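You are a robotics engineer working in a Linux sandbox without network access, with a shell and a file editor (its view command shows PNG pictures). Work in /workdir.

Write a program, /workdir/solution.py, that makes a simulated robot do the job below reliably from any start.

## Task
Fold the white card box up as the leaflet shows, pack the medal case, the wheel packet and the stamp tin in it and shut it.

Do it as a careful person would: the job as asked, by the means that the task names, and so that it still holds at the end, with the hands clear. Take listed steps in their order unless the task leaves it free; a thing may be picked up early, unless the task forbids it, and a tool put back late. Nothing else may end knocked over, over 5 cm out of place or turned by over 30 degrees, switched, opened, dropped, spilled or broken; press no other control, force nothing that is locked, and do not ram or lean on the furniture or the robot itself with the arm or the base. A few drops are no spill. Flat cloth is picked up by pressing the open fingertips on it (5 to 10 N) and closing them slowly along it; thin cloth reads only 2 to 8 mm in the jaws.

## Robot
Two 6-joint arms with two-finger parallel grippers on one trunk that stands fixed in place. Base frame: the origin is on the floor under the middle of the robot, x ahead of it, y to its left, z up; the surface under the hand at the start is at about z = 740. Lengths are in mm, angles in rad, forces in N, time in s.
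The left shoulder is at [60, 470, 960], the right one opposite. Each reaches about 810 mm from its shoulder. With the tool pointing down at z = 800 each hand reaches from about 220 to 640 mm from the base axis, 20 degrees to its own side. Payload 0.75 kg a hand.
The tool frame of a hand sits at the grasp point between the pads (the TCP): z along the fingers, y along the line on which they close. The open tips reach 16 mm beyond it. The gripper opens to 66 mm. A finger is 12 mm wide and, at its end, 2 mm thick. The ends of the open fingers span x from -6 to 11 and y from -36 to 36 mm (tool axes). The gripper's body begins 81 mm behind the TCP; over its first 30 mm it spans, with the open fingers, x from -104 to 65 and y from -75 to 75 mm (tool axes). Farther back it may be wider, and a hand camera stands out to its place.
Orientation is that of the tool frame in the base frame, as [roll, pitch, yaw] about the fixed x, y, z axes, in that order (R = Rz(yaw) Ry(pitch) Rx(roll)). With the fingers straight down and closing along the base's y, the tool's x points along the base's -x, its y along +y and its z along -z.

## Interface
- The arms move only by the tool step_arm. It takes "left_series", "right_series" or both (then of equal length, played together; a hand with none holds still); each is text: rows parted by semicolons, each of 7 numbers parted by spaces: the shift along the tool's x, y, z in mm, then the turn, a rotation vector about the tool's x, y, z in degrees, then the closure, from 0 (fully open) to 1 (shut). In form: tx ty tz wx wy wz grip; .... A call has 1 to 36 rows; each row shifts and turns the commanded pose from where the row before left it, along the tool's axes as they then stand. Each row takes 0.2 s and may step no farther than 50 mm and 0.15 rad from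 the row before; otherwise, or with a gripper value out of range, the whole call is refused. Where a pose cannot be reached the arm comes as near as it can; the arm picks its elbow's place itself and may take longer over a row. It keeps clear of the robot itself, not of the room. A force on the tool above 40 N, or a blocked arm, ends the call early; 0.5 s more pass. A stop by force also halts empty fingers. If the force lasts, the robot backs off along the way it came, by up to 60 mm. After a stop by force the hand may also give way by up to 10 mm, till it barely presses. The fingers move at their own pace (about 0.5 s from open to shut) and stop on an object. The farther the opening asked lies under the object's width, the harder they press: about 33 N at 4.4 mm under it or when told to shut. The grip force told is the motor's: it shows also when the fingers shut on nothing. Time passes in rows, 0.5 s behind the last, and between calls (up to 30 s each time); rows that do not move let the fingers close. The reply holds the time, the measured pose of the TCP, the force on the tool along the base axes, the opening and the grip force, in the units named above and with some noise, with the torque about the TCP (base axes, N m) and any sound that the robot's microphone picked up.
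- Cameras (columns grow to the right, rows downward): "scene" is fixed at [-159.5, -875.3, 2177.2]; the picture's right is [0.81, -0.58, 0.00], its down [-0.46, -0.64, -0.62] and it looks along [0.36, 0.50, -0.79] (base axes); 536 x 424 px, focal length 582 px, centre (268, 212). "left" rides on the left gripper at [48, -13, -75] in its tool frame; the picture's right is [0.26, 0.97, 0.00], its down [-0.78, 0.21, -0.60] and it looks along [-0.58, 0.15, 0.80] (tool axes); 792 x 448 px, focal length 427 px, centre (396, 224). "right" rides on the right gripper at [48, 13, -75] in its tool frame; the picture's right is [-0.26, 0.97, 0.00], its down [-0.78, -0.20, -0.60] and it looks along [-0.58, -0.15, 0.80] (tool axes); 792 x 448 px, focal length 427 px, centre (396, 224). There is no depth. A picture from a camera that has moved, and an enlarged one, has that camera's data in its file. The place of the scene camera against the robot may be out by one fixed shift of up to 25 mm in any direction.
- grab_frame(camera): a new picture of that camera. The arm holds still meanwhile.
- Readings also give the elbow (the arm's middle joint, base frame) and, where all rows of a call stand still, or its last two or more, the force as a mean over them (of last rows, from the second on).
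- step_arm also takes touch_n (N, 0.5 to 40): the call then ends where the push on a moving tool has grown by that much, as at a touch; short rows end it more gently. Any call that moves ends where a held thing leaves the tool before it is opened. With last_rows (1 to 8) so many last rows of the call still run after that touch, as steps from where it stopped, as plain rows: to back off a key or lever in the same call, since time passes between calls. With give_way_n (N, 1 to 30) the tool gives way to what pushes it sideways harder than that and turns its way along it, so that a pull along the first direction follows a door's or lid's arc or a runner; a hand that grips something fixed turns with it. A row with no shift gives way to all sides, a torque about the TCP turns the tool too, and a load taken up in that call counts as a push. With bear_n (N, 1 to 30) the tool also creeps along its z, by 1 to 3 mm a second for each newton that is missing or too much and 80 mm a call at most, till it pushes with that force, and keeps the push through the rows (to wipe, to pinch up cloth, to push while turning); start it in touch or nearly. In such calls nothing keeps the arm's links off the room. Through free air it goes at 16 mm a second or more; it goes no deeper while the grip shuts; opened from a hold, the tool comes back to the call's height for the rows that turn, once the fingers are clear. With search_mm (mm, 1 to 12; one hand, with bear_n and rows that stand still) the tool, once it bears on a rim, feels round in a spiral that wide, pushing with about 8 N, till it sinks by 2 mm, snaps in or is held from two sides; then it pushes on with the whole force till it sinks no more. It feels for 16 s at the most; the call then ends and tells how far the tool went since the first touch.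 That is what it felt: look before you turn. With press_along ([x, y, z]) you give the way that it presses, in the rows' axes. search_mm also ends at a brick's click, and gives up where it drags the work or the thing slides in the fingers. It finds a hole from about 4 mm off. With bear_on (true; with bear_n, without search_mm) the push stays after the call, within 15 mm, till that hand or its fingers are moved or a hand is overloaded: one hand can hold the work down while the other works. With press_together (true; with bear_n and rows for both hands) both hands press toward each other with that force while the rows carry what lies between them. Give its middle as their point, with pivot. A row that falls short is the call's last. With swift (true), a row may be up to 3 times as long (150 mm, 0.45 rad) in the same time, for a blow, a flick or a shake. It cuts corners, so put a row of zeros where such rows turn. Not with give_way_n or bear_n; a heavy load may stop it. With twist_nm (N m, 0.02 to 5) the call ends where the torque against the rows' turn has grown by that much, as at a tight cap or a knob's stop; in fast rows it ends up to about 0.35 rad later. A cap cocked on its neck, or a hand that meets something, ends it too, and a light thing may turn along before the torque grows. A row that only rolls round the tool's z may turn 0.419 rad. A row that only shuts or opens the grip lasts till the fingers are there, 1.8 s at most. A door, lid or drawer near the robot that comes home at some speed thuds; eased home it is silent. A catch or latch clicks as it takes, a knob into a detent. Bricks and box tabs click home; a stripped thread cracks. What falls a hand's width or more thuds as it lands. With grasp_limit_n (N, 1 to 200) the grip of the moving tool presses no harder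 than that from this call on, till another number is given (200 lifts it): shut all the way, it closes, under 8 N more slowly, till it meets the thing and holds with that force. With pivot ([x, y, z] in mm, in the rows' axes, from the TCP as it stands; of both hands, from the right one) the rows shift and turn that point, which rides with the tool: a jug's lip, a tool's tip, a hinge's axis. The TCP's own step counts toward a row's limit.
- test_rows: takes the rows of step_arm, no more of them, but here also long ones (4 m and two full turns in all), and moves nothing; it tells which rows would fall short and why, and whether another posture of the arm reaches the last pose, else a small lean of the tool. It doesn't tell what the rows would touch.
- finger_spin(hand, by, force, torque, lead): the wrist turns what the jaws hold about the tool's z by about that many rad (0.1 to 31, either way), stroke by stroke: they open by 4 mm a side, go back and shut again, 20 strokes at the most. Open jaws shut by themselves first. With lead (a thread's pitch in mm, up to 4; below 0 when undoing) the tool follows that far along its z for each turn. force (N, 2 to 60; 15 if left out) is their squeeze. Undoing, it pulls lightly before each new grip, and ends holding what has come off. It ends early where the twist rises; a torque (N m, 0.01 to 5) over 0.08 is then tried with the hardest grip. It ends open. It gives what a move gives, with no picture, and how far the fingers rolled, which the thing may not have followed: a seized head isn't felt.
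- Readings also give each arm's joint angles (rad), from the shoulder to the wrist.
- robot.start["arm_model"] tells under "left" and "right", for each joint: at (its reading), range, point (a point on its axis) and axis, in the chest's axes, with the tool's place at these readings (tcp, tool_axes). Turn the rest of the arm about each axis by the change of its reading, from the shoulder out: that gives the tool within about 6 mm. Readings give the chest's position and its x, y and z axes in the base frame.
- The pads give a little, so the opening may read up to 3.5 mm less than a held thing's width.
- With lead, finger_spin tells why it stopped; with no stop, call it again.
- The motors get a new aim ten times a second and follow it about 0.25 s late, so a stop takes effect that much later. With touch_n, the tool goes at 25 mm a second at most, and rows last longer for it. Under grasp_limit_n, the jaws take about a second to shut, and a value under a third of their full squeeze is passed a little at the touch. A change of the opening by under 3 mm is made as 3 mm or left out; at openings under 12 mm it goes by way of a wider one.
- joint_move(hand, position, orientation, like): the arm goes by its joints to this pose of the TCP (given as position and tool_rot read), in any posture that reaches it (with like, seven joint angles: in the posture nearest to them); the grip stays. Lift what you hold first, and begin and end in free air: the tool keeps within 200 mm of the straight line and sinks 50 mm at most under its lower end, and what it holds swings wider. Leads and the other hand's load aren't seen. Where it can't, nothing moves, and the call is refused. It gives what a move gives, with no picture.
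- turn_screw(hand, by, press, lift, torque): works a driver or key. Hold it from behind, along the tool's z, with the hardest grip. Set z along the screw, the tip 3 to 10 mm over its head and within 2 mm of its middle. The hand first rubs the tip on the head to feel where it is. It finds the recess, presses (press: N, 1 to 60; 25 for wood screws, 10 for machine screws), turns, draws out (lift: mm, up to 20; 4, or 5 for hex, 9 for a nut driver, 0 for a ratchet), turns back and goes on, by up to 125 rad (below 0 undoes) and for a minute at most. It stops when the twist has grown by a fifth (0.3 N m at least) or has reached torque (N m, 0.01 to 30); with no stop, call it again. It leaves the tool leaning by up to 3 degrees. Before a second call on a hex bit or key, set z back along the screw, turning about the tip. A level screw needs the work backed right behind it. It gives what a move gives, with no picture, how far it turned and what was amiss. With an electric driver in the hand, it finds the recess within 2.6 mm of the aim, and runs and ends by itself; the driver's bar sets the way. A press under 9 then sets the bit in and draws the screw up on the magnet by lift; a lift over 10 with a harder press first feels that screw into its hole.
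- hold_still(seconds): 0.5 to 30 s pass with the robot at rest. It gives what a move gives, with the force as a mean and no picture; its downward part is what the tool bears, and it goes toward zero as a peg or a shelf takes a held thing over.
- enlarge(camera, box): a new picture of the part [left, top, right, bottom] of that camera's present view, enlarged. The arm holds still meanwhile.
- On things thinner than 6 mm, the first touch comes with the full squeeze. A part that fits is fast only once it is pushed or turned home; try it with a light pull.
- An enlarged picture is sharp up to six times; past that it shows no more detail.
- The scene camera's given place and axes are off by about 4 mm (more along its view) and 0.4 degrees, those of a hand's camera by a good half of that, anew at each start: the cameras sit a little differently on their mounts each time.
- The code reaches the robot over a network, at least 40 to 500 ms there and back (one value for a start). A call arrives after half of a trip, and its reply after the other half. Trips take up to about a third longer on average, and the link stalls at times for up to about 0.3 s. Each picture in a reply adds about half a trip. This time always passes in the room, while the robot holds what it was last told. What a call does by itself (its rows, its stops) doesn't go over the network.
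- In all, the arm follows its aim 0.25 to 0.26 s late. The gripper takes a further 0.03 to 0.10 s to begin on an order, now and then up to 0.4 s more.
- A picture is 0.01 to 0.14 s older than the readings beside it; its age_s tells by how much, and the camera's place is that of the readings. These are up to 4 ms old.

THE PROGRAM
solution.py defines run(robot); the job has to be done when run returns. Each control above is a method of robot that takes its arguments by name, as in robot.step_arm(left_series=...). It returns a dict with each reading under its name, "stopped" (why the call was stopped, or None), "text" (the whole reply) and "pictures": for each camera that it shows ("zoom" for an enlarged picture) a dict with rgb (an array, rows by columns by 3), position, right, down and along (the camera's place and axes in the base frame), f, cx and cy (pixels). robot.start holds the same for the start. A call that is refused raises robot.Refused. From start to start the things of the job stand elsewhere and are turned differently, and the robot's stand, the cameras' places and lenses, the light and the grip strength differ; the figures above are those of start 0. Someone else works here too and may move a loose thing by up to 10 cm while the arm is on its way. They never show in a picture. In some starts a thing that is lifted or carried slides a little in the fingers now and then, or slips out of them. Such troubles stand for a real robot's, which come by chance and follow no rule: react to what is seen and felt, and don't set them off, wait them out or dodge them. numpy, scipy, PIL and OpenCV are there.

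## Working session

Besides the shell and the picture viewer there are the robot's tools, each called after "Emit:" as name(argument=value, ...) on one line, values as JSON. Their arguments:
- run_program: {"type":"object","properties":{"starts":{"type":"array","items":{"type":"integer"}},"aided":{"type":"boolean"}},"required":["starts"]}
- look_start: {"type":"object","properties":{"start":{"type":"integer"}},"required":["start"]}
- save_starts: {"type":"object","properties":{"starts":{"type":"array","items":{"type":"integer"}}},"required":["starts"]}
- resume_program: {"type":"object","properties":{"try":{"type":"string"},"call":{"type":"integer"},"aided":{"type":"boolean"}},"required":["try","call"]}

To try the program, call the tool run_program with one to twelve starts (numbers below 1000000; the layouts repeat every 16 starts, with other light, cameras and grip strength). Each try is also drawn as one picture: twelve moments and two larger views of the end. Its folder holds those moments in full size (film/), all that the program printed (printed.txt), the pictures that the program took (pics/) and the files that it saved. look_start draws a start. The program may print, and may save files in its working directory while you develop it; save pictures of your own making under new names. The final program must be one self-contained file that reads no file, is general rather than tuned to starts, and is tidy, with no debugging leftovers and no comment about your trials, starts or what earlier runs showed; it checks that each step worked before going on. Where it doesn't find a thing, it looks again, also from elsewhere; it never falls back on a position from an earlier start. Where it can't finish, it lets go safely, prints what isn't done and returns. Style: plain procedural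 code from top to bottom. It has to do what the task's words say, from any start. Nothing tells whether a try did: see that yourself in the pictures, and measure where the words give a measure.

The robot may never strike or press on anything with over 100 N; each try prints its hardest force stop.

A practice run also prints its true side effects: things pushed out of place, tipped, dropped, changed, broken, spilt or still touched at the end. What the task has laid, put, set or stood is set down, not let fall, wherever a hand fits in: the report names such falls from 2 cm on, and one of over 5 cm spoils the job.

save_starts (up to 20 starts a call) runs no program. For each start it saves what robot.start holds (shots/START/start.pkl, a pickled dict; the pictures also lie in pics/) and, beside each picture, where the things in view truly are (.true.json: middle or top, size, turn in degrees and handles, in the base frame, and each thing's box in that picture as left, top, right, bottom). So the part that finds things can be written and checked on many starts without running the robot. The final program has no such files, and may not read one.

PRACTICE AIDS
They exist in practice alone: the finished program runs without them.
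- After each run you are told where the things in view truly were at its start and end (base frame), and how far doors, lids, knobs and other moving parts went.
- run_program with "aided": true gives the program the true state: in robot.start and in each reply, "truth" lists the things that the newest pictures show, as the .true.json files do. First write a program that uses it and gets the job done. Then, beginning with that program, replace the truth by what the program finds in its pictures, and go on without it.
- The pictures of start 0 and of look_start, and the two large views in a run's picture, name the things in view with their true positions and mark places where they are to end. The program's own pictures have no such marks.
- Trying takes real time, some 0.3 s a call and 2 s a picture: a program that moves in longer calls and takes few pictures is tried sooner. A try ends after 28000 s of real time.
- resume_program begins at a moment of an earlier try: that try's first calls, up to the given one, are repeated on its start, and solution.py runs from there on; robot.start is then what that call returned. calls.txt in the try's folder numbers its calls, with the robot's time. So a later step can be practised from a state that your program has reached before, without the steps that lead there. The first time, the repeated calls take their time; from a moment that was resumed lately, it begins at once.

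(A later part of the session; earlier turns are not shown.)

View /workdir/pics/s.png

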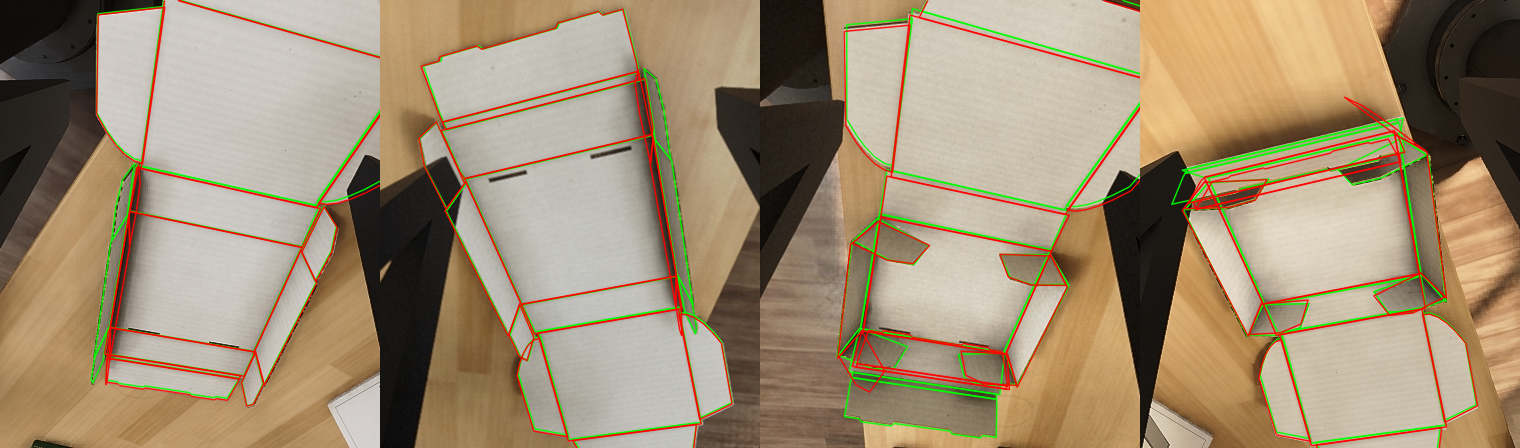

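```bash
cd /workdir/tool; cat > t.py <<'EOF'
from ed import *
sub("""    du, dv = (cv2.Sobel(np.log(rgb[..., ::2] + 15), -1, 1 - k, k) / 8 for k in (0, 1))
""","""    shades = np.log(rgb[..., ::2] + 20)
    du, dv = (cv2.Sobel(shades - cv2.GaussianBlur(shades, (0, 0), 2.5), -1, 1 - k, k) / 8 for k in (0, 1))
""")
sub("(uu + vv + 0.05 ** 2)[..., None] - [0.5, 0, 0]","(uu + vv + 0.03 ** 2)[..., None] - [0.4, 0, 0]")
EOF
python3 t.py; ./mk.py lib; MODE=edges python3 ov.py 076_8/0574 077_4/1224; cp ../pics/s.png ../pics/a.png;  MODE=card python3 ov.py 076_8/0574 077_4/1224 >/dev/null; python3 -c "
import cv2,numpy as np
cv2.imwrite('/workdir/pics/s.png',cv2.resize(np.vstack([cv2.imread('/workdir/pics/%s.png'%n) for n in 'as']),None,fx=.8,fy=.8,interpolation=cv2.INTER_AREA))"
```

```text
076_8/0574 fit 15586 true 15388 [ 0. -1.  0.]
077_4/1224 fit 13952 true 13978 [-0.5  1.5  0.2]
```

View /workdir/pics/s.png

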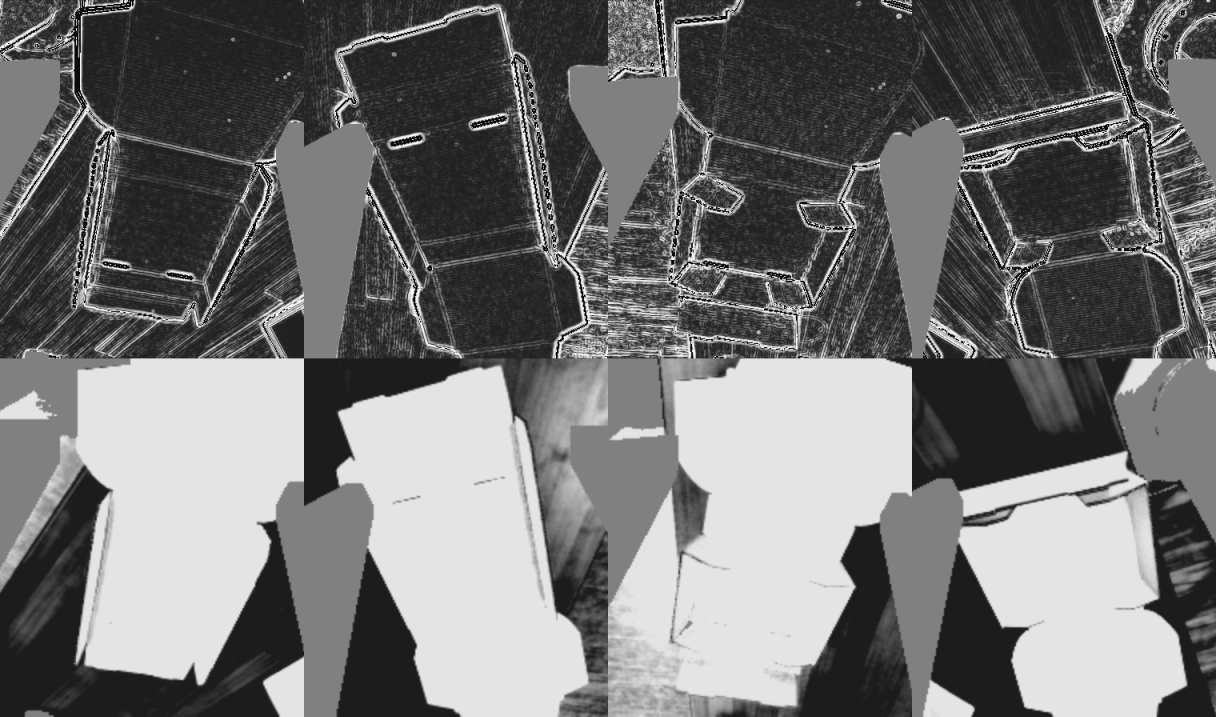

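```bash
cd /workdir/tool; cat > t.py <<'EOF'
from ed import *
fn('''
def free_sight(view):
    """The part of a hand camera's picture that neither the arms nor the goods take up."""
    camera, sight = view_camera(view), state['sight'][view['name']].copy()
    body = body_now(other_hand(view['name']))
    depths = (body[:, :3] - camera[0]) @ camera[1][:, 2]
    for (u, v), radius, depth in zip(project(camera, body[:, :3]), body[:, 3] + 4, depths):
        if depth > 80:
            cv2.circle(sight, (int(u), int(v)), int(camera[2] * radius / depth), 0, -1)
    goods = cv2.morphologyEx(sum(coloured(view, *each) for each in COLOURS.values()), cv2.MORPH_OPEN, np.ones((5, 5)))
    return sight * (cv2.dilate(cv2.morphologyEx(goods, cv2.MORPH_CLOSE, np.ones((21, 21))), np.ones((7, 7))) == 0)


def directed(size, typical, double_angle):
    """Three images from which the strength of lines in any one direction can be worked out."""
    strength = size ** 2 / (size ** 2 + typical ** 2)
    return np.dstack([0.7 * strength - 0.25, strength * np.cos(double_angle), strength * np.sin(double_angle)])


def steps_and_ridges(view):
    """Where a picture has steps in shade, and where it has the thin brown lines that cut card shows."""
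    shade = np.log(view['rgb'][..., 2] + 15)
    du, dv = (cv2.Sobel(shade, -1, 1 - k, k) / 8 for k in (0, 1))
    step = np.maximum(0, np.hypot(du, dv) - cv2.GaussianBlur(np.hypot(du, dv), (0, 0), 3))
    thin = cv2.morphologyEx(shade, cv2.MORPH_BLACKHAT, cv2.getStructuringElement(cv2.MORPH_ELLIPSE, (9, 9)))
    uu, uv, vv = (-cv2.Sobel(cv2.GaussianBlur(thin, (0, 0), 1.3), -1, 2 - k, k) / 4 for k in (0, 1, 2))
    ridge = np.clip(uu + vv, 0, np.hypot(uu - vv, 2 * uv))
    return directed(step, 0.02, 2 * np.arctan2(dv, du)), directed(ridge, 0.02, np.arctan2(2 * uv, uu - vv))
''',after='past_fingers')
fn('''
def read_clues(view):
    """A view's camera, its lines, and at half size what speaks for card that is lit directly, or only by the table."""
    rgb, sight = view['rgb'], free_sight(view)
    ratio, seen = (rgb[..., 2] + 5) / (rgb[..., 0] + 5), view['clear'] * sight > 0
    wood = np.median(np.append(ratio[seen & (coloured(view, 32, 12, 0.35) > 0)], 0.45))
    white = max(np.percentile(np.append(ratio[seen], 0.9), 94), wood + 0.25)
    card = [np.interp((ratio - wood) / (white - wood), marks, (-1, 0, 0, 1)) * sight * (rgb.max(2) > 45)
            for marks in ((0.15, 0.4, 0.5, 0.75), (0.05, 0.2, 0.5, 0.75))]
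    return (view_camera(view), [(each * sight[..., None]).astype('f4') for each in steps_and_ridges(view)],
            [each[::2, ::2].astype('f4') for each in card])
''')
fn('''
def edge_match(camera, lines, Q, t, angles):
    """The length (pixels) of the panels' edges in sight that a picture bears out, less some for those it does not."""
    eyes = np.einsum('pi,pij->pj', camera[0] - t, Q)
    toward = eyes[EDGE_PANEL] - EDGE_PLACE
    toward /= np.linalg.norm(toward, axis=1)[:, None]
    face, facing = np.sign(toward[:, 2]), EDGE_CUT * np.clip(2 * (toward * EDGE_NORMAL).sum(1) - 0.2, 0, 1)
    step = np.where(EDGE_CUT, 1 - 0.7 * facing, (face < 0) * np.clip(angles[EDGE_CREASE] / 60, 0, 1))
    weight = np.r_[step * np.minimum(1, 6 * np.abs(toward[:, 2])), 1.5 * facing]
    used = np.flatnonzero(weight > 0.05)
    k, ridge, weight = used % len(face), used >= len(face), weight[used]
    frames, local = Q[EDGE_PANEL[k]], EDGE_PLACE[k] + np.outer(face[k] * ~ridge, CARD / 2 * UP)
    points = np.einsum('nij,nj->ni', frames, local) + t[EDGE_PANEL[k]]
    ends = (points[None] - t[:, None]) @ Q
    p, n = np.nonzero(ends[..., 2] * np.sign(eyes[:, 2:]) < -1)
    crossing = ends[p, n] + (eyes[p] - ends[p, n]) * (ends[p, n, 2] / (ends[p, n, 2] - eyes[p, 2]))[:, None]
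    weight[n[PANEL_MAP[tuple(np.clip(crossing[:, :2] + 330, 0, 659).astype(int).T)] == p]] = 0
    uv = project(camera, points)
    u, v = (project(camera, points + frames[..., 0] * EDGE_NORMAL[k, 1:2] - frames[..., 1] * EDGE_NORMAL[k, :1]) - uv).T
    strength, a, b = np.where(ridge, *(sample(each, uv[None])[0].T for each in lines[::-1]))
    length = np.hypot(u, v) + 1e-9
    return 2 * weight @ ((strength + (a * (v * v - u * u) - 2 * b * u * v) / length ** 2) * np.minimum(length, 1.2))
''')
sub("""    for camera, edges, card in clues:
        covered = np.zeros(card.shape, 'u1')
        for each in corners:
            fill(covered, project(camera, each) / 2)
        total += 0.3 * card[covered.view(bool)].sum() + edge_match(camera, edges, Q, t, vec(0, *map(folds.get, NAMES[1:])))
""","""    for camera, lines, card in clues:
        lit, dim = np.zeros((2, *card[0].shape), 'u1')
        for each, normal in zip(corners, Q[:, :, 2]):
            fill(lit if normal[2] * np.sign((camera[0] - each[0]) @ normal) > 0.4 else dim, project(camera, each) / 2)
        total += 0.2 * (card[0][lit > dim].sum() + card[1][dim > 0].sum())
        total += edge_match(camera, lines, Q, t, vec(0, *map(folds.get, NAMES[1:])))
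""")
sub("""    soft = [(camera, 1.5 * cv2.GaussianBlur(edges, (0, 0), 2), card) for camera, edges, card in sharp]
""","""    soft = [(camera, [1.5 * cv2.GaussianBlur(each, (0, 0), 1.5) for each in lines], card) for camera, lines, card in sharp]
""")
sub("""        for k in range(4, len(shape) if clues is soft else 0):
            shape = max([shape] + [shape + (angle - shape[k]) * np.eye(len(shape))[k]
                                   for angle in np.arange(low[k], high[k], 4)], key=score)
""","""        if sizes[0] == 8:
            for first, second in (('back', 'lid'), ('front', 'top')):
                near = sorted([b for a in scan(shape, first, 11) for b in scan(a, second, 15)], key=score)[-3:]
                pair = np.array([way[first], way[second], way[first] - 1.5 * way[second]])
                shape = max([shape] + [climb(score, each, pair, (5, 2.5)) for each in near], key=score)
        for name in FOLDS if clues is soft else ():
            shape = max([shape, *scan(shape, name, 4)], key=score)
""")
sub("""    for clues, sizes in ((soft,""","""    def scan(each, name, step):
        return [each + (angle - each @ way[name]) * way[name] for angle in range(*FOLDS[name], step)]

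    for clues, sizes in ((soft,""")
EOF
python3 t.py; ./mk.py lib; python3 ev.py 7
```

```text
076_1/1990 fl 62>56(62) t 107>100(107)
076_1/2449 fl 37>38(50) w- 89>98(89) l 14>13(21) b 45>40(31)
076_10/0287 s+ 0>7(0) box[0 6 0]
076_10/0688 l 23>17(23) b -1>4(-1)
076_10/1354 l 30>19(30) b -0>10(-1)
076_10/1749 l 14>9(20) b 42>41(32)
076_12/2522 fl 14>27(14)
076_7/1095 t 180>98(105)
076_8/0574 fl 0>10(0)
076_8/1938 fl 49>42(51) l 14>4(19) b 42>41(27)
076_9/2601 fl 62>56(62)
076_9/2990 fe- 90>84(90)
077_1/0782 s- 0>6(0)
077_1/1232 l 22>17(22) b -1>4(-1)
077_10/0276 l 31>23(30) b -0>6(-0)
077_10/0574 l 22>18(23) b -2>4(-1)
077_10/1361 l 22>15(23) f 90>55(50) fe+ 93>92(87) be- 94>80(94) s- 71>73(82) s+ 75>89(83) b -1>6(1) box[ 6 -7  2]
077_12/1730 w- 88>98(87) fe- 94>100(94)
077_3/0569 w- 0>6(0)
077_3/1792 l 16>29(15) b 38>26(37)
077_4/1224 l 22>15(22) fe- 95>76(96) f 90>76(54) be- 96>108(96) s- 82>92(71) b -1>6(-1) t 180>144(37)
078_4/1214 l 22>15(23) fe+ 92>92(87) b -1>6(-1)
22 of 68 time 3.7
T -1.6±1.0; b 2.0±4.8; l -1.7±6.2; f -0.2±4.0; t -0.9±3.8; s+ -1.1±1.7; s- -0.5±1.5; w+ -0.4±4.2; w- 2.1±4.4; fl 0.2±9.2; fe+ -0.5±3.6; fe- -0.1±3.6; be+ 0.0±1.6; be- 0.0±2.0
```

```bash
cd /workdir/tool; cat > t.py <<'EOF'
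from ed import *
sub("""# A shape is the box's x, y and yaw (degrees) and the angles of FOLDS; that of 'top' stands for top and inner together.""",
"""# A shape is the box's x, y and yaw (degrees), the angles of FOLDS ('top' stands for top and inner together), and the
# shift along x and y by which the two hands' cameras disagree.""")
sub("""    for camera, lines, card in clues:
        lit, dim""","""    for side, ((place, *optics), lines, card) in zip((1, -1), clues):
        camera = (place + side * vec(*shape[-2:], 0), *optics)
        lit, dim""")
fn('''
def fit_box(views):
    """Set the box's place and folds to what these views show, staying with what was expected where they show nothing."""
    folds = {**state['folds'], 'top': state['folds']['top'] + state['folds']['inner']}
    low, high = np.array([(-np.inf, np.inf)] * 3 + list(FOLDS.values()) + [(len(views) - 1) * vec(-3, 3)] * 2).T
    high[3] *= folds['tilt'] > 0
    angles = [folds[name] * (folds[name] > 9 or name == 'lid') for name in FOLDS]
    shape = expected = np.clip([*state['box'][:2], np.degrees(state['box'][2]), *angles, 0, 0], low, high)
    sharp = [read_clues(view) for view in views]
    soft = [(camera, [1.5 * cv2.GaussianBlur(each, (0, 0), 1.5) for each in lines], card) for camera, lines, card in sharp]
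    way = dict(zip(['x', 'y', 'yaw', *FOLDS, 'dx', 'dy'], np.eye(len(shape))))
    ways = np.array([way['x'], way['y'], 0.4 * way['yaw'], 0.4 * way['tilt'], 0.4 * (way['tilt'] + way['lid']),
                     0.4 * way['back'], 0.4 * way['lid'], way['back'] - 1.3 * way['lid'], way['back'] - way['lid'],
                     0.4 * way['lid'] - 1.6 * way['flap'], way['front'] - 2 * way['top'], *list(way.values())[6:]])

    def score(each):
        inside = np.clip(each, low, high)
        return shape_match(inside, clues) - P1 * np.log1p(np.abs(each - expected)[3:] / 4).sum() - 9 * np.abs(each - inside).sum()

    def scan(each, name, step):
        return [each + (angle - each @ way[name]) * way[name]
                for angle in (expected @ way[name], *np.arange(FOLDS[name][0], high[way[name] > 0][0], step))]

    for clues, sizes in ((soft, (8, 4, 2)), (soft, (4, 2, 1)), (sharp, (2, 1, 0.5))):
        shape = climb(score, climb(score, shape, ways[[0, 1, 2, -2, -1]], sizes), ways, sizes[1:])
        if sizes[0] == 8:
            for first, second in (('back', 'lid'), ('front', 'top')):
                near = sorted([b for a in scan(shape, first, 11) for b in scan(a, second, 15)], key=score)[-3:]
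                pair = np.array([way[first], way[second], way[first] - 1.5 * way[second]])
                shape = max([shape] + [climb(score, each, pair, (5, 2.5)) for each in near], key=score)
        for name in FOLDS if clues is soft else ():
            shape = max([shape, *scan(shape, name, 4)], key=score)
    state['box'], state['folds'] = unfold(np.clip(shape, low, high))
''')
sub("total += 0.2 * (card","total += P2 * (card")
sub("FOLDS = {'tilt'","import os\nP1, P2 = float(os.environ.get('P1', 15)), float(os.environ.get('P2', 0.2))\nFOLDS = {'tilt'")
EOF
python3 t.py; ./mk.py lib; python3 ev.py 7; P2=0.1 N=0 python3 ev.py 7;  P2=0.4 N=0 python3 ev.py 7
```

```text
076_1/1990 f 52>46(51)
076_1/2449 fl 37>36(50) w- 89>98(89) l 14>13(21) b 45>40(31)
076_10/0287 l 13>13(18) box[1 7 0]
076_10/0688 b -1>4(-1)
076_10/1354 f 38>32(38)
076_10/1749 l 14>14(20)
076_12/2522 f 90>45(52) t 180>110(104)
076_7/1095 f 90>62(52) t 180>90(105) box[1 4 0]
076_8/0574 s- 82>97(82) s+ 82>71(82)
076_8/1938 fl 49>44(51) w- 100>105(100) l 14>5(19) b 42>40(27)
076_9/2601 fl 62>56(62)
076_9/2990 fe- 90>84(90)
077_1/1694 t 180>32(37)
077_10/0984 l 24>28(23)
077_10/1361 fe- 98>100(94)
077_12/1730 w- 88>100(87)
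077_4/1224 fe- 95>88(96) f 90>46(54) t 180>45(37) box[1 4 0]
078_4/1214 fe- 95>96(87)
079_4/1217 fe- 95>95(90)
19 of 68 time 4.4
T -1.6±1.3; b 1.6±3.0; l -1.3±3.8; f -0.3±5.9; t -0.6±4.9; s+ -1.0±2.0; s- -0.6±1.4; w+ 0.0±2.6; w- 2.9±5.2; fl 0.0±5.9; fe+ 0.0±1.9; fe- 0.0±5.4; be+ 0.0±1.7; be- 0.0±1.5
16 of 68 time 4.3
T -1.6±1.2; b 1.7±2.9; l -1.4±3.5; f -0.4±6.3; t -0.5±7.5; s+ -1.1±2.3; s- -0.8±1.2; w+ -0.1±3.0; w- 0.6±4.3; fl 0.0±2.3; fe+ 0.0±2.6; fe- 0.0±3.0; be+ 0.0±1.3; be- 0.0±1.8
20 of 68 time 4.3
T -1.6±1.6; b 1.7±3.2; l -1.4±4.1; f -0.1±3.1; t -1.0±4.2; s+ -1.0±2.0; s- -0.5±1.5; w+ 0.0±3.2; w- 1.9±4.7; fl 0.0±3.7; fe+ 0.0±2.8; fe- 0.0±3.9; be+ 0.5±1.6; be- 0.1±2.0
```

```bash
cd /workdir && wc -l src/*.py tool/*.py && ls runs | tail -20 && cat src/d_shape.py
```

```text
   104 src/a_base.py
    98 src/b_model.py
   181 src/c_vision.py
   118 src/d_room.py
   140 src/d_shape.py
   147 src/e_plan.py
   223 src/f_motion.py
   148 src/g_look.py
   449 src/h_skills.py
   401 src/i_job.py
   139 tool/dbg.py
    16 tool/diag.py
    59 tool/dry.py
    17 tool/ed.py
    32 tool/ev.py
  2009 tool/lib.py
    17 tool/mk.py
    22 tool/ov.py
    44 tool/t.py
     6 tool/t2.py
    13 tool/t3.py
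     8 tool/vis.py
  4391 total
076_start1
076_start10
076_start12
076_start15
076_start3
076_start4
076_start5
076_start7
076_start8
076_start9
077_start1
077_start10
077_start12
077_start14
077_start3
077_start4
077_start7
078_start4
079_start4
080_start4


# ---------------------------------------------------------------- seeing how the box is folded
# A shape is the box's x, y and yaw (degrees), the angles of FOLDS ('top' stands for top and inner together), and the
# shift along x and y by which the two hands' cameras disagree.

import os
P1, P2 = float(os.environ.get('P1', 15)), float(os.environ.get('P2', 0.2))
FOLDS = {'tilt': (0, 30), 'back': (-6, 96), 'lid': (0, 110), 'front': (0, 110), 'top': (0, 182), 'side+': (0, 125),
         'side-': (0, 125), 'wing+': (0, 125), 'wing-': (0, 125), 'flap': (-10, 125),
         **{name: (-6, 130) for name in NAMES if 'ear' in name}}


def past_fingers(views):
    """The part of a hand camera's picture that its own open fingers leave free."""
    free = cv2.morphologyEx((sum(view['clear'] for view in views) > 1).astype('f4'), cv2.MORPH_OPEN, np.ones((15, 15)))
    return cv2.erode(free, np.ones((9, 9)))


def free_sight(view):
    """The part of a hand camera's picture that neither the arms nor the goods take up."""
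    camera, sight = view_camera(view), state['sight'][view['name']].copy()
    body = body_now(other_hand(view['name']))
    depths = (body[:, :3] - camera[0]) @ camera[1][:, 2]
    for (u, v), radius, depth in zip(project(camera, body[:, :3]), body[:, 3] + 4, depths):
        if depth > 80:
            cv2.circle(sight, (int(u), int(v)), int(camera[2] * radius / depth), 0, -1)
    goods = cv2.morphologyEx(sum(coloured(view, *each) for each in COLOURS.values()), cv2.MORPH_OPEN, np.ones((5, 5)))
    return sight * (cv2.dilate(cv2.morphologyEx(goods, cv2.MORPH_CLOSE, np.ones((21, 21))), np.ones((7, 7))) == 0)


def directed(size, typical, double_angle):
    """Three images from which the strength of lines in any one direction can be worked out."""
    strength = size ** 2 / (size ** 2 + typical ** 2)
    return np.dstack([0.7 * strength - 0.25, strength * np.cos(double_angle), strength * np.sin(double_angle)])


def steps_and_ridges(view):
    """Where a picture has steps in shade, and where it has the thin brown lines that cut card shows."""
    shade = np.log(view['rgb'][..., 2] + 15)
    du, dv = (cv2.Sobel(shade, -1, 1 - k, k) / 8 for k in (0, 1))
    step = np.maximum(0, np.hypot(du, dv) - cv2.GaussianBlur(np.hypot(du, dv), (0, 0), 3))
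    thin = cv2.morphologyEx(shade, cv2.MORPH_BLACKHAT, cv2.getStructuringElement(cv2.MORPH_ELLIPSE, (9, 9)))
    uu, uv, vv = (-cv2.Sobel(cv2.GaussianBlur(thin, (0, 0), 1.3), -1, 2 - k, k) / 4 for k in (0, 1, 2))
    ridge = np.clip(uu + vv, 0, np.hypot(uu - vv, 2 * uv))
    return directed(step, 0.02, 2 * np.arctan2(dv, du)), directed(ridge, 0.02, np.arctan2(2 * uv, uu - vv))


def read_clues(view):
    """A view's camera, its lines, and at half size what speaks for card that is lit directly, or only by the table."""
    rgb, sight = view['rgb'], free_sight(view)
    ratio, seen = (rgb[..., 2] + 5) / (rgb[..., 0] + 5), view['clear'] * sight > 0
    wood = np.median(np.append(ratio[seen & (coloured(view, 32, 12, 0.35) > 0)], 0.45))
    white = max(np.percentile(np.append(ratio[seen], 0.9), 94), wood + 0.25)
    card = [np.interp((ratio - wood) / (white - wood), marks, (-1, 0, 0, 1)) * sight * (rgb.max(2) > 45)
            for marks in ((0.15, 0.4, 0.5, 0.75), (0.05, 0.2, 0.5, 0.75))]
    return (view_camera(view), [(each * sight[..., None]).astype('f4') for each in steps_and_ridges(view)],
            [each[::2, ::2].astype('f4') for each in card])


def unfold(shape):
    """The box's place and its folds for a shape."""
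    folds = dict(zip(FOLDS, shape[3:]))
    folds['inner'] = 0.85 * max(0, folds['top'] - 70)
    folds['top'] -= folds['inner']
    return vec(*shape[:2], wrap(np.radians(shape[2]))), folds


def edge_match(camera, lines, Q, t, angles):
    """The length (pixels) of the panels' edges in sight that a picture bears out, less some for those it does not."""
    eyes = np.einsum('pi,pij->pj', camera[0] - t, Q)
    toward = eyes[EDGE_PANEL] - EDGE_PLACE
    toward /= np.linalg.norm(toward, axis=1)[:, None]
    face, facing = np.sign(toward[:, 2]), EDGE_CUT * np.clip(2 * (toward * EDGE_NORMAL).sum(1) - 0.2, 0, 1)
    step = np.where(EDGE_CUT, 1 - 0.7 * facing, (face < 0) * np.clip(angles[EDGE_CREASE] / 60, 0, 1))
    weight = np.r_[step * np.minimum(1, 6 * np.abs(toward[:, 2])), 1.5 * facing]
    used = np.flatnonzero(weight > 0.05)
    k, ridge, weight = used % len(face), used >= len(face), weight[used]
    frames, local = Q[EDGE_PANEL[k]], EDGE_PLACE[k] + np.outer(face[k] * ~ridge, CARD / 2 * UP)
    points = np.einsum('nij,nj->ni', frames, local) + t[EDGE_PANEL[k]]
    ends = (points[None] - t[:, None]) @ Q
    p, n = np.nonzero(ends[..., 2] * np.sign(eyes[:, 2:]) < -1)
    crossing = ends[p, n] + (eyes[p] - ends[p, n]) * (ends[p, n, 2] / (ends[p, n, 2] - eyes[p, 2]))[:, None]
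    weight[n[PANEL_MAP[tuple(np.clip(crossing[:, :2] + 330, 0, 659).astype(int).T)] == p]] = 0
    uv = project(camera, points)
    u, v = (project(camera, points + frames[..., 0] * EDGE_NORMAL[k, 1:2] - frames[..., 1] * EDGE_NORMAL[k, :1]) - uv).T
    strength, a, b = np.where(ridge, *(sample(each, uv[None])[0].T for each in lines[::-1]))
    length = np.hypot(u, v) + 1e-9
    return 2 * weight @ ((strength + (a * (v * v - u * u) - 2 * b * u * v) / length ** 2) * np.minimum(length, 1.2))


def shape_match(shape, clues):
    """How well pictures bear a shape out, by its edges and by the area that it covers."""
    box, folds = unfold(shape)
    R, origin = box_frame(box)
    Q, t = (np.array(each) for each in zip(*panel_frames(folds).values()))
    Q, t, total = R @ Q, t @ R.T + origin, 0.0
    corners = [panel[3] @ Q[k, :, :2].T + t[k] for k, panel in enumerate(PANELS.values())]
    for side, ((place, *optics), lines, card) in zip((1, -1), clues):
        camera = (place + side * vec(*shape[-2:], 0), *optics)
        lit, dim = np.zeros((2, *card[0].shape), 'u1')
        for each, normal in zip(corners, Q[:, :, 2]):
            fill(lit if normal[2] * np.sign((camera[0] - each[0]) @ normal) > 0.4 else dim, project(camera, each) / 2)
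        total += P2 * (card[0][lit > dim].sum() + card[1][dim > 0].sum())
        total += edge_match(camera, lines, Q, t, vec(0, *map(folds.get, NAMES[1:])))
    return total - 20 * max(0, TABLE - 2 - min(each[:, 2].min() for each in corners))


def fit_box(views):
    """Set the box's place and folds to what these views show, staying with what was expected where they show nothing."""
    folds = {**state['folds'], 'top': state['folds']['top'] + state['folds']['inner']}
    low, high = np.array([(-np.inf, np.inf)] * 3 + list(FOLDS.values()) + [(len(views) - 1) * vec(-3, 3)] * 2).T
    high[3] *= folds['tilt'] > 0
    angles = [folds[name] * (folds[name] > 9 or name == 'lid') for name in FOLDS]
    shape = expected = np.clip([*state['box'][:2], np.degrees(state['box'][2]), *angles, 0, 0], low, high)
    sharp = [read_clues(view) for view in views]
    soft = [(camera, [1.5 * cv2.GaussianBlur(each, (0, 0), 1.5) for each in lines], card) for camera, lines, card in sharp]
    way = dict(zip(['x', 'y', 'yaw', *FOLDS, 'dx', 'dy'], np.eye(len(shape))))
    ways = np.array([way['x'], way['y'], 0.4 * way['yaw'], 0.4 * way['tilt'], 0.4 * (way['tilt'] + way['lid']),
                     0.4 * way['back'], 0.4 * way['lid'], way['back'] - 1.3 * way['lid'], way['back'] - way['lid'],
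                     0.4 * way['lid'] - 1.6 * way['flap'], way['front'] - 2 * way['top'], *list(way.values())[6:]])

    def score(each):
        inside = np.clip(each, low, high)
        return shape_match(inside, clues) - P1 * np.log1p(np.abs(each - expected)[3:] / 4).sum() - 9 * np.abs(each - inside).sum()

    def scan(each, name, step):
        return [each + (angle - each @ way[name]) * way[name]
                for angle in (expected @ way[name], *np.arange(FOLDS[name][0], high[way[name] > 0][0], step))]

    for clues, sizes in ((soft, (8, 4, 2)), (soft, (4, 2, 1)), (sharp, (2, 1, 0.5))):
        shape = climb(score, climb(score, shape, ways[[0, 1, 2, -2, -1]], sizes), ways, sizes[1:])
        if sizes[0] == 8:
            for first, second in (('back', 'lid'), ('front', 'top')):
                near = sorted([b for a in scan(shape, first, 11) for b in scan(a, second, 15)], key=score)[-3:]
                pair = np.array([way[first], way[second], way[first] - 1.5 * way[second]])
                shape = max([shape] + [climb(score, each, pair, (5, 2.5)) for each in near], key=score)
        for name in FOLDS if clues is soft else ():
            shape = max([shape, *scan(shape, name, 4)], key=score)
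    state['box'], state['folds'] = unfold(np.clip(shape, low, high))
```

```bash
cd /workdir && cat src/a_base.py src/b_model.py src/g_look.py
```

```text
import re

import cv2
import numpy as np
from scipy.optimize import least_squares
from scipy.spatial.distance import cdist
from scipy.spatial.transform import Rotation

# ---------------------------------------------------------------- geometry and kinematics

HANDS = ('left', 'right')
SIDE = {'left': 1, 'right': -1}
TABLE = 740.0
TIP = 16.0                                  # the finger tips reach this far beyond the TCP
UPPER, FORE, WRIST = np.hypot(60, 300), 300.0, 200.0
LIMITS = np.array([[-3.0, 3.0], [-1.75, 1.18], [0.3, 3.05], [-2.95, 2.95], [-1.75, 2.1], [-2.9, 2.9]])
X, Y, UP = np.eye(3)
GOODS = {'wheel packet': np.array([95.0, 40, 20]), 'stamp tin': np.array([75.0, 46, 18]),
         'medal case': np.array([54.0, 54, 20])}

state = {}                                  # everything that is known about the robot and the room


class Trouble(Exception):
    """Something that went wrong in a step, which may be tried again."""


class Failure(Exception):
    """A step that could not be done."""


def vec(*values):
    return np.array(values, float)


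def unit(v):
    return np.asarray(v, float) / np.linalg.norm(v)


def rot_x(a):
    c, s = np.cos(a), np.sin(a)
    return np.array([[1, 0, 0], [0, c, -s], [0, s, c]])


def rot_y(a):
    c, s = np.cos(a), np.sin(a)
    return np.array([[c, 0, s], [0, 1, 0], [-s, 0, c]])


def rot_z(a):
    c, s = np.cos(a), np.sin(a)
    return np.array([[c, -s, 0], [s, c, 0], [0, 0, 1]])


def rot(v):
    return cv2.Rodrigues(np.asarray(v, float))[0]


def rot_vector(R):
    return Rotation.from_matrix(R).as_rotvec()


def wrap(a):
    return (a + np.pi) % (2 * np.pi) - np.pi


def axes(z, y):
    """Tool axes with the fingers along z, closing as nearly along y as they can."""
    z = unit(z)
    y = unit(y - z * np.dot(y, z))
    return np.column_stack([np.cross(y, z), y, z])


def shoulder(hand):
    return vec(60, 470 * SIDE[hand], 960)


def forward(hand, q):
    """TCP and tool axes for six joint angles."""
    s = SIDE[hand]
    R = rot_z(-s * q[0]) @ rot_y(q[1])
    p = shoulder(hand) + R @ vec(60, 0, 300)
    R = R @ rot_y(q[2] - np.pi / 2)
    p = p + FORE * R[:, 0]
    R = R @ rot_x(-s * q[3]) @ rot_y(q[4]) @ rot_x(-s * q[5])
    return p + WRIST * R[:, 0], R @ rot_y(np.pi / 2)


def inverse(hand, p, R, like=None, strict=True):
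    """Joint angles for a pose of the TCP, or None where it is out of reach."""
    s = SIDE[hand]
    w = p - WRIST * R[:, 2] - shoulder(hand)
    d = np.linalg.norm(w)
    if strict and not 150 < d < UPPER + FORE:
        return None
    turn, lean = np.arctan2(w[1], w[0]), np.arctan2(np.hypot(w[0], w[1]), w[2])
    upper = lean - np.arccos(np.clip((UPPER ** 2 + d * d - FORE ** 2) / (2 * UPPER * d), -1, 1))
    fore = lean + np.arccos(np.clip((FORE ** 2 + d * d - UPPER ** 2) / (2 * FORE * d), -1, 1))
    upper -= np.arctan2(60, 300)
    M = (rot_z(turn) @ rot_y(fore - np.pi / 2)).T @ R @ rot_y(-np.pi / 2)
    both = [vec(-s * turn, upper, fore - upper, -s * np.arctan2(k * M[1, 0], -k * M[2, 0]),
                k * np.arccos(np.clip(M[0, 0], -1, 1)), -s * np.arctan2(k * M[0, 1], k * M[0, 2])) for k in (1, -1)]
    q = both[0] if like is None else min(both, key=lambda q: np.abs(q - like)[3:5].sum())
    return q if not strict or np.all((q > LIMITS[:, 0]) & (q < LIMITS[:, 1])) else None


# ---------------------------------------------------------------- the card blank
# Box frame: origin on the table under the middle of the base, y toward the lid, z up.

CARD = 3.0


def mirrored(outline):
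    return [(-x, y) for x, y in outline][::-1]


def symmetric(half):
    return half + mirrored(half)


SIDE_WALL = [(86.6, -78.2), (134.6, -78.2), (134.6, 78.2), (86.6, 78.2)]
FRONT_EAR = [(89.9, -138.6), (122.4, -138.6), (132.4, -118.8), (132.4, -78.2), (89.9, -78.2)]
BACK_EAR = [(89.9, 78.2), (132.4, 78.2), (132.4, 113.7), (122.4, 133.6), (89.9, 133.6)]
WING = [(81.9, 136.4), (89.5, 137.5), (97.8, 142.8), (105.8, 151.6), (113.8, 163.8), (121.9, 179.8),
        (121.9, 260.6), (81.9, 276.4)]
SLOT = [(29.2, -77.8), (29.2, -73.2), (66.2, -73.2), (66.2, -77.8)]
# name: the panel it hangs on, a point on the crease, the crease's direction, the outline when flat
PANELS = {
    'base': (None, None, None, symmetric([(86.6, -81.5), (86.6, 81.7)])),
    'side+': ('base', (86.6, 0), (0, -1), SIDE_WALL),
    'side-': ('base', (-86.6, 0), (0, 1), mirrored(SIDE_WALL)),
    'front ear+': ('side+', (0, -78.2), (-1, 0), FRONT_EAR),
    'front ear-': ('side-', (0, -78.2), (-1, 0), mirrored(FRONT_EAR)),
    'back ear+': ('side+', (0, 78.2), (1, 0), BACK_EAR),
    'back ear-': ('side-', (0, 78.2), (1, 0), mirrored(BACK_EAR)),
    'front': ('base', (0, -81.5), (-1, 0), symmetric([(88, -129.5), (88, -88.5), (86.3, -81.5)])),
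    'top': ('front', (0, -129.5), (-1, 0), symmetric([(83.6, -136.3), (83.6, -129.5)])),
    'inner': ('top', (0, -136.3), (-1, 0), symmetric([(29.6, -182.8), (32.2, -185.8), (63, -185.8), (65.3, -182.8),
                                                      (80.5, -182.8), (83.6, -143), (83.6, -136.3)])),
    'back': ('base', (0, 81.7), (1, 0), symmetric([(86.5, 81.7), (86.5, 129.7)])),
    'lid': ('back', (0, 129.7), (1, 0), symmetric([(82.6, 129.7), (82.6, 282.8)])),
    'wing+': ('lid', (81.9, 0), (0, -1), WING),
    'wing-': ('lid', (-81.9, 0), (0, 1), mirrored(WING)),
    'flap': ('lid', (0, 282.8), (1, 0), symmetric([(77, 282.8), (65, 322.8)])),
}
NAMES = list(PANELS)


def panel_frames(folds):
    """Rotation and shift of each panel in the box frame, for fold angles in degrees."""
    frames = {}
    for name, (parent, point, direction, _) in PANELS.items():
        if parent is None:
            R, c = rot_x(-np.radians(folds.get('tilt', 0.0))), vec(*PANELS['lid'][1], 0)
            frames[name] = R, c - R @ c + CARD / 2 * UP
            continue
        R, t = frames[parent]
        a, c = np.radians(folds.get(name, 0.0)), vec(*point, 0)
        Q = rot_x(a * direction[0]) if direction[0] else rot_y(a * direction[1])
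        frames[name] = R @ Q, t + R @ (c - Q @ c)
    return frames


def within(outline, points):
    x, y = points[..., 0], points[..., 1]
    result = np.zeros(x.shape, bool)
    for (x0, y0), (x1, y1) in zip(outline, outline[1:] + outline[:1]):
        if y0 != y1:
            result ^= ((y0 > y) != (y1 > y)) & (x < (x1 - x0) * (y - y0) / (y1 - y0) + x0)
    return result


def panel_at(points):
    """The number of the panel at each point of the flat blank; -1 where there is none."""
    return np.max([np.where(within(panel[3], points), k, -1) for k, panel in enumerate(PANELS.values())], axis=0)


def edge_samples():
    """Points along all panel edges: panel, place, outward normal, crease (0 where cut), whether beside a slit."""
    rows = []
    for index, name in enumerate(NAMES):
        for outline in [PANELS[name][3]] + ([SLOT, mirrored(SLOT)] if name == 'base' else []):
            for a, b in zip(np.array(outline), np.array(outline[1:] + outline[:1])):
                length = np.linalg.norm(b - a)
                d, count = (b - a) / length, int((length - 2) / 4)
                rows += [[index, *(a + d * (1 + (k + 0.5) / count * (length - 2))), 0, d[1], -d[0], 0]
                         for k in range(count)]
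    rows = np.array(rows)
    place, normal = rows[:, 1:4], rows[:, 4:]
    panel, beside = rows[:, 0].astype(int), panel_at(place + normal)
    cut = (beside < 0) | within(SLOT, np.c_[np.abs((place + normal)[:, 0]), (place + normal)[:, 1]])
    return panel, place, normal, np.where(cut, 0, np.maximum(panel, beside)), panel_at(place + 6 * normal) >= 0


EDGE_PANEL, EDGE_PLACE, EDGE_NORMAL, EDGE_CREASE, EDGE_SLIT = edge_samples()
EDGE_CUT = EDGE_CREASE == 0
PANEL_MAP = panel_at(np.moveaxis(np.mgrid[-330:330, -330:330], 0, -1) + 0.5)


def box_frame(box):
    """Rotation and origin of the box frame for a box at (x, y, yaw)."""
    return rot_z(box[2]), vec(box[0], box[1], TABLE)


# ---------------------------------------------------------------- looking


def camera_pose(hand, target, distance, heading, tilt, roll=0.0):
    """Pose that aims the hand's camera at target; the fingers lean by tilt toward heading (rad)."""
    R = rot_z(heading) @ rot_y(-tilt) @ rot_z(roll) @ axes(-UP, Y)
    s = SIDE[hand]
    return target - R @ (distance * vec(-0.58, 0.15 * s, 0.80) + vec(48, -13 * s, -75)), R, 66.0, NO_PUSH


def aim_camera(hand, target, distance, heading):
    """Bring the hand's camera to look down at target, as nearly toward heading as it can."""
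    options = [(6 * abs(turn) + 10 * abs(tilt + 0.05) + 0.04 * farther, (distance + farther, heading + turn, tilt))
               for turn in np.arange(-1.5, 1.6, 0.25) for tilt in (-0.35, -0.2, -0.05, 0.1, 0.25)
               for farther in (0, 50, 100)]
    shapes = [card_shape({})]
    option = choose(hand, options, lambda each: [(raised(camera_pose(hand, target, *each), height), shapes)
                                                 for height in (0, -35)], body_now(other_hand(hand)))[1]
    if option is None:
        park(hand)
    else:
        travel(hand, camera_pose(hand, target, *option))


def view_of(hand, target, distance):
    """A picture of target by a hand's camera, from the side of that hand's shoulder."""
    way = target - shoulder(hand)
    aim_camera(hand, target, distance, np.arctan2(way[1], way[0]))
    wait(0.5)
    return take_view(hand)


def zoomed_scene(scene, centre, radius):
    """An enlarged scene picture of the space round centre."""
    uv = project(view_camera(scene), centre + radius * np.array([level(a) for a in range(0, 360, 30)]))
    low, high = np.maximum(uv.min(0), 0), np.minimum(uv.max(0), scene['rgb'].shape[1::-1])
    return take_view('scene', [int(v) for v in (*low, *high)])


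def calibration_pose(hand, taken, rng):
    """A pose that shows the blank from a posture as unlike those already taken as may be."""
    R, origin = box_frame(state['box'])
    options = []
    for tries in range(6000):
        target = origin + R @ vec(rng.uniform(-40, 40), rng.uniform(-60, 200), 0)
        pose = camera_pose(hand, target, rng.uniform(260, 400 + tries / 30), rng.uniform(-np.pi, np.pi),
                           rng.uniform(0, 0.8), rng.uniform(-np.pi, np.pi))
        (x, y, z), q = pose[0], inverse(hand, *pose[:2])
        if q is not None and q[4] > 0.35 and abs(q[3]) < 1.2 and abs(q[5]) < 2.3 and z > 880 and 270 < x < 470 \
                and SIDE[hand] * y > -150 and (pose[1] @ vec(-0.58, 0, 0.8))[2] < -0.72 + tries / 40000:
            unlike = min((np.linalg.norm((q - other) * [2, 2, 2, 1.5, 1.5, 0.7]) for other in taken), default=z)
            options.append((unlike, pose))
            if len(options) == 25:
                break
    if not options:
        raise Trouble('the %s hand cannot see the blank' % hand)
    return max(options, key=lambda each: each[0])[1]


def find_blank():
    """Find the flat blank in the scene picture, with the arms in other places if they hide it."""
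    best = (0.0,)
    for x, y in ((330, 450), (250, 680), (300, 220)):
        for hand in HANDS:
            travel(hand, (vec(x, y * SIDE[hand], 1010), axes(-UP, Y), 66.0, NO_PUSH))
        scene = take_view('scene')
        box, score = search_blank(scene)
        best = max(best, (score, box, scene), key=lambda each: each[0])
        if score > 0.55:
            break
    if best[0] < 0.25:
        raise Trouble('the blank is not to be seen')
    state['box'] = best[1]
    R, origin = box_frame(state['box'])
    return best[2], zoomed_scene(best[2], origin + R @ vec(0, 68, 0), 280)


def calibrate():
    """Find the errors of the cameras and of the joint readings from views of the flat blank; gives these views."""
    views, rng = list(find_blank()), np.random.default_rng(0)
    ties = [tie for tie in [match_flat(views[1], state['box'], 0.008)] if tie]
    for hand in HANDS:
        park(other_hand(hand))
        taken, matched = [], 0
        while matched < 7 and len(taken) < 12:
            travel(hand, calibration_pose(hand, taken, rng))
            taken.append(state['aim'][hand])
            wait(0.5)
            views.append(take_view(hand))
            tie = match_flat(views[-1], state['box'], 0.16 if matched < 2 else 0.06)
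            if tie and adjust(ties + [tie]):
                ties.append(tie)
                matched += 1
                state['aim'] = {each: joints_now(each) for each in HANDS}
        if matched < 4:
            raise Trouble('the %s camera does not make out the blank' % hand)
    return views


def seek_good(name, views=()):
    """Find a good in these views, or else by looking where it last lay and then all over the table."""
    last = state['goods'].get(name)
    targets = ([] if last is None else [last[:3]]) + [vec(x, y, TABLE) for x in (470, 340, 600)
                                                      for y in (-400, 400, -150, 150)]
    best = max((find_good(view, name) for view in views), key=lambda each: each[1], default=(None, 0.0))
    if best[0] is not None:
        targets.insert(0, best[0][:3])
    while targets and best[1] < 0.8:
        target = targets.pop(0)
        hand = 'left' if target[1] > 0 else 'right'
        park(other_hand(hand))
        place, quality = find_good(view_of(hand, target, 360), name)
        if quality > best[1] + 0.02:
            best = place, quality
            targets.insert(0, place[:3])
    if best[1] < 0.45:
        raise Trouble('the %s is not to be seen' % name)
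    state['goods'][name] = best[0]


def survey():
    """Calibrate, and find the blank, the leaflet, the goods and the free table."""
    views = calibrate()
    for hand in HANDS[::-1]:
        views += [view_of(hand, vec(x, y * SIDE[hand], TABLE), 450) for x, y in ((600, 110), (500, 450))]
    state['sight'] = {hand: past_fingers([view for view in views if view['name'] == hand]) for hand in HANDS}
    state['leaflet'] = find_leaflet(views)
    for name in GOODS:
        seek_good(name, views[-4:] + views[:1])
    state['table'] = find_table(views)
    state['way'], state['wheel side'] = np.sign([np.cos(state['box'][2]), state['goods']['wheel packet'][1]])
    state['lid hand'], state['front hand'] = HANDS[::int(state['way'])]


def look(hands=None):
    """Measure anew where the box is and how it is folded."""
    R, origin = box_frame(state['box'])
    hands = hands or (state['lid hand'], state['front hand'])
    for hand in hands:
        end = 1 if hand == state['lid hand'] else -1
        aim_camera(hand, origin + R @ vec(0, 40 + 70 * end, 30), 380, state['box'][2] - end * np.pi / 2)
    if state['adrift'] and not state['holder']:
        anchor()
    wait(0.5)
    state['views'] = [take_view(hand) for hand in hands]
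    fit_box(state['views'])
```

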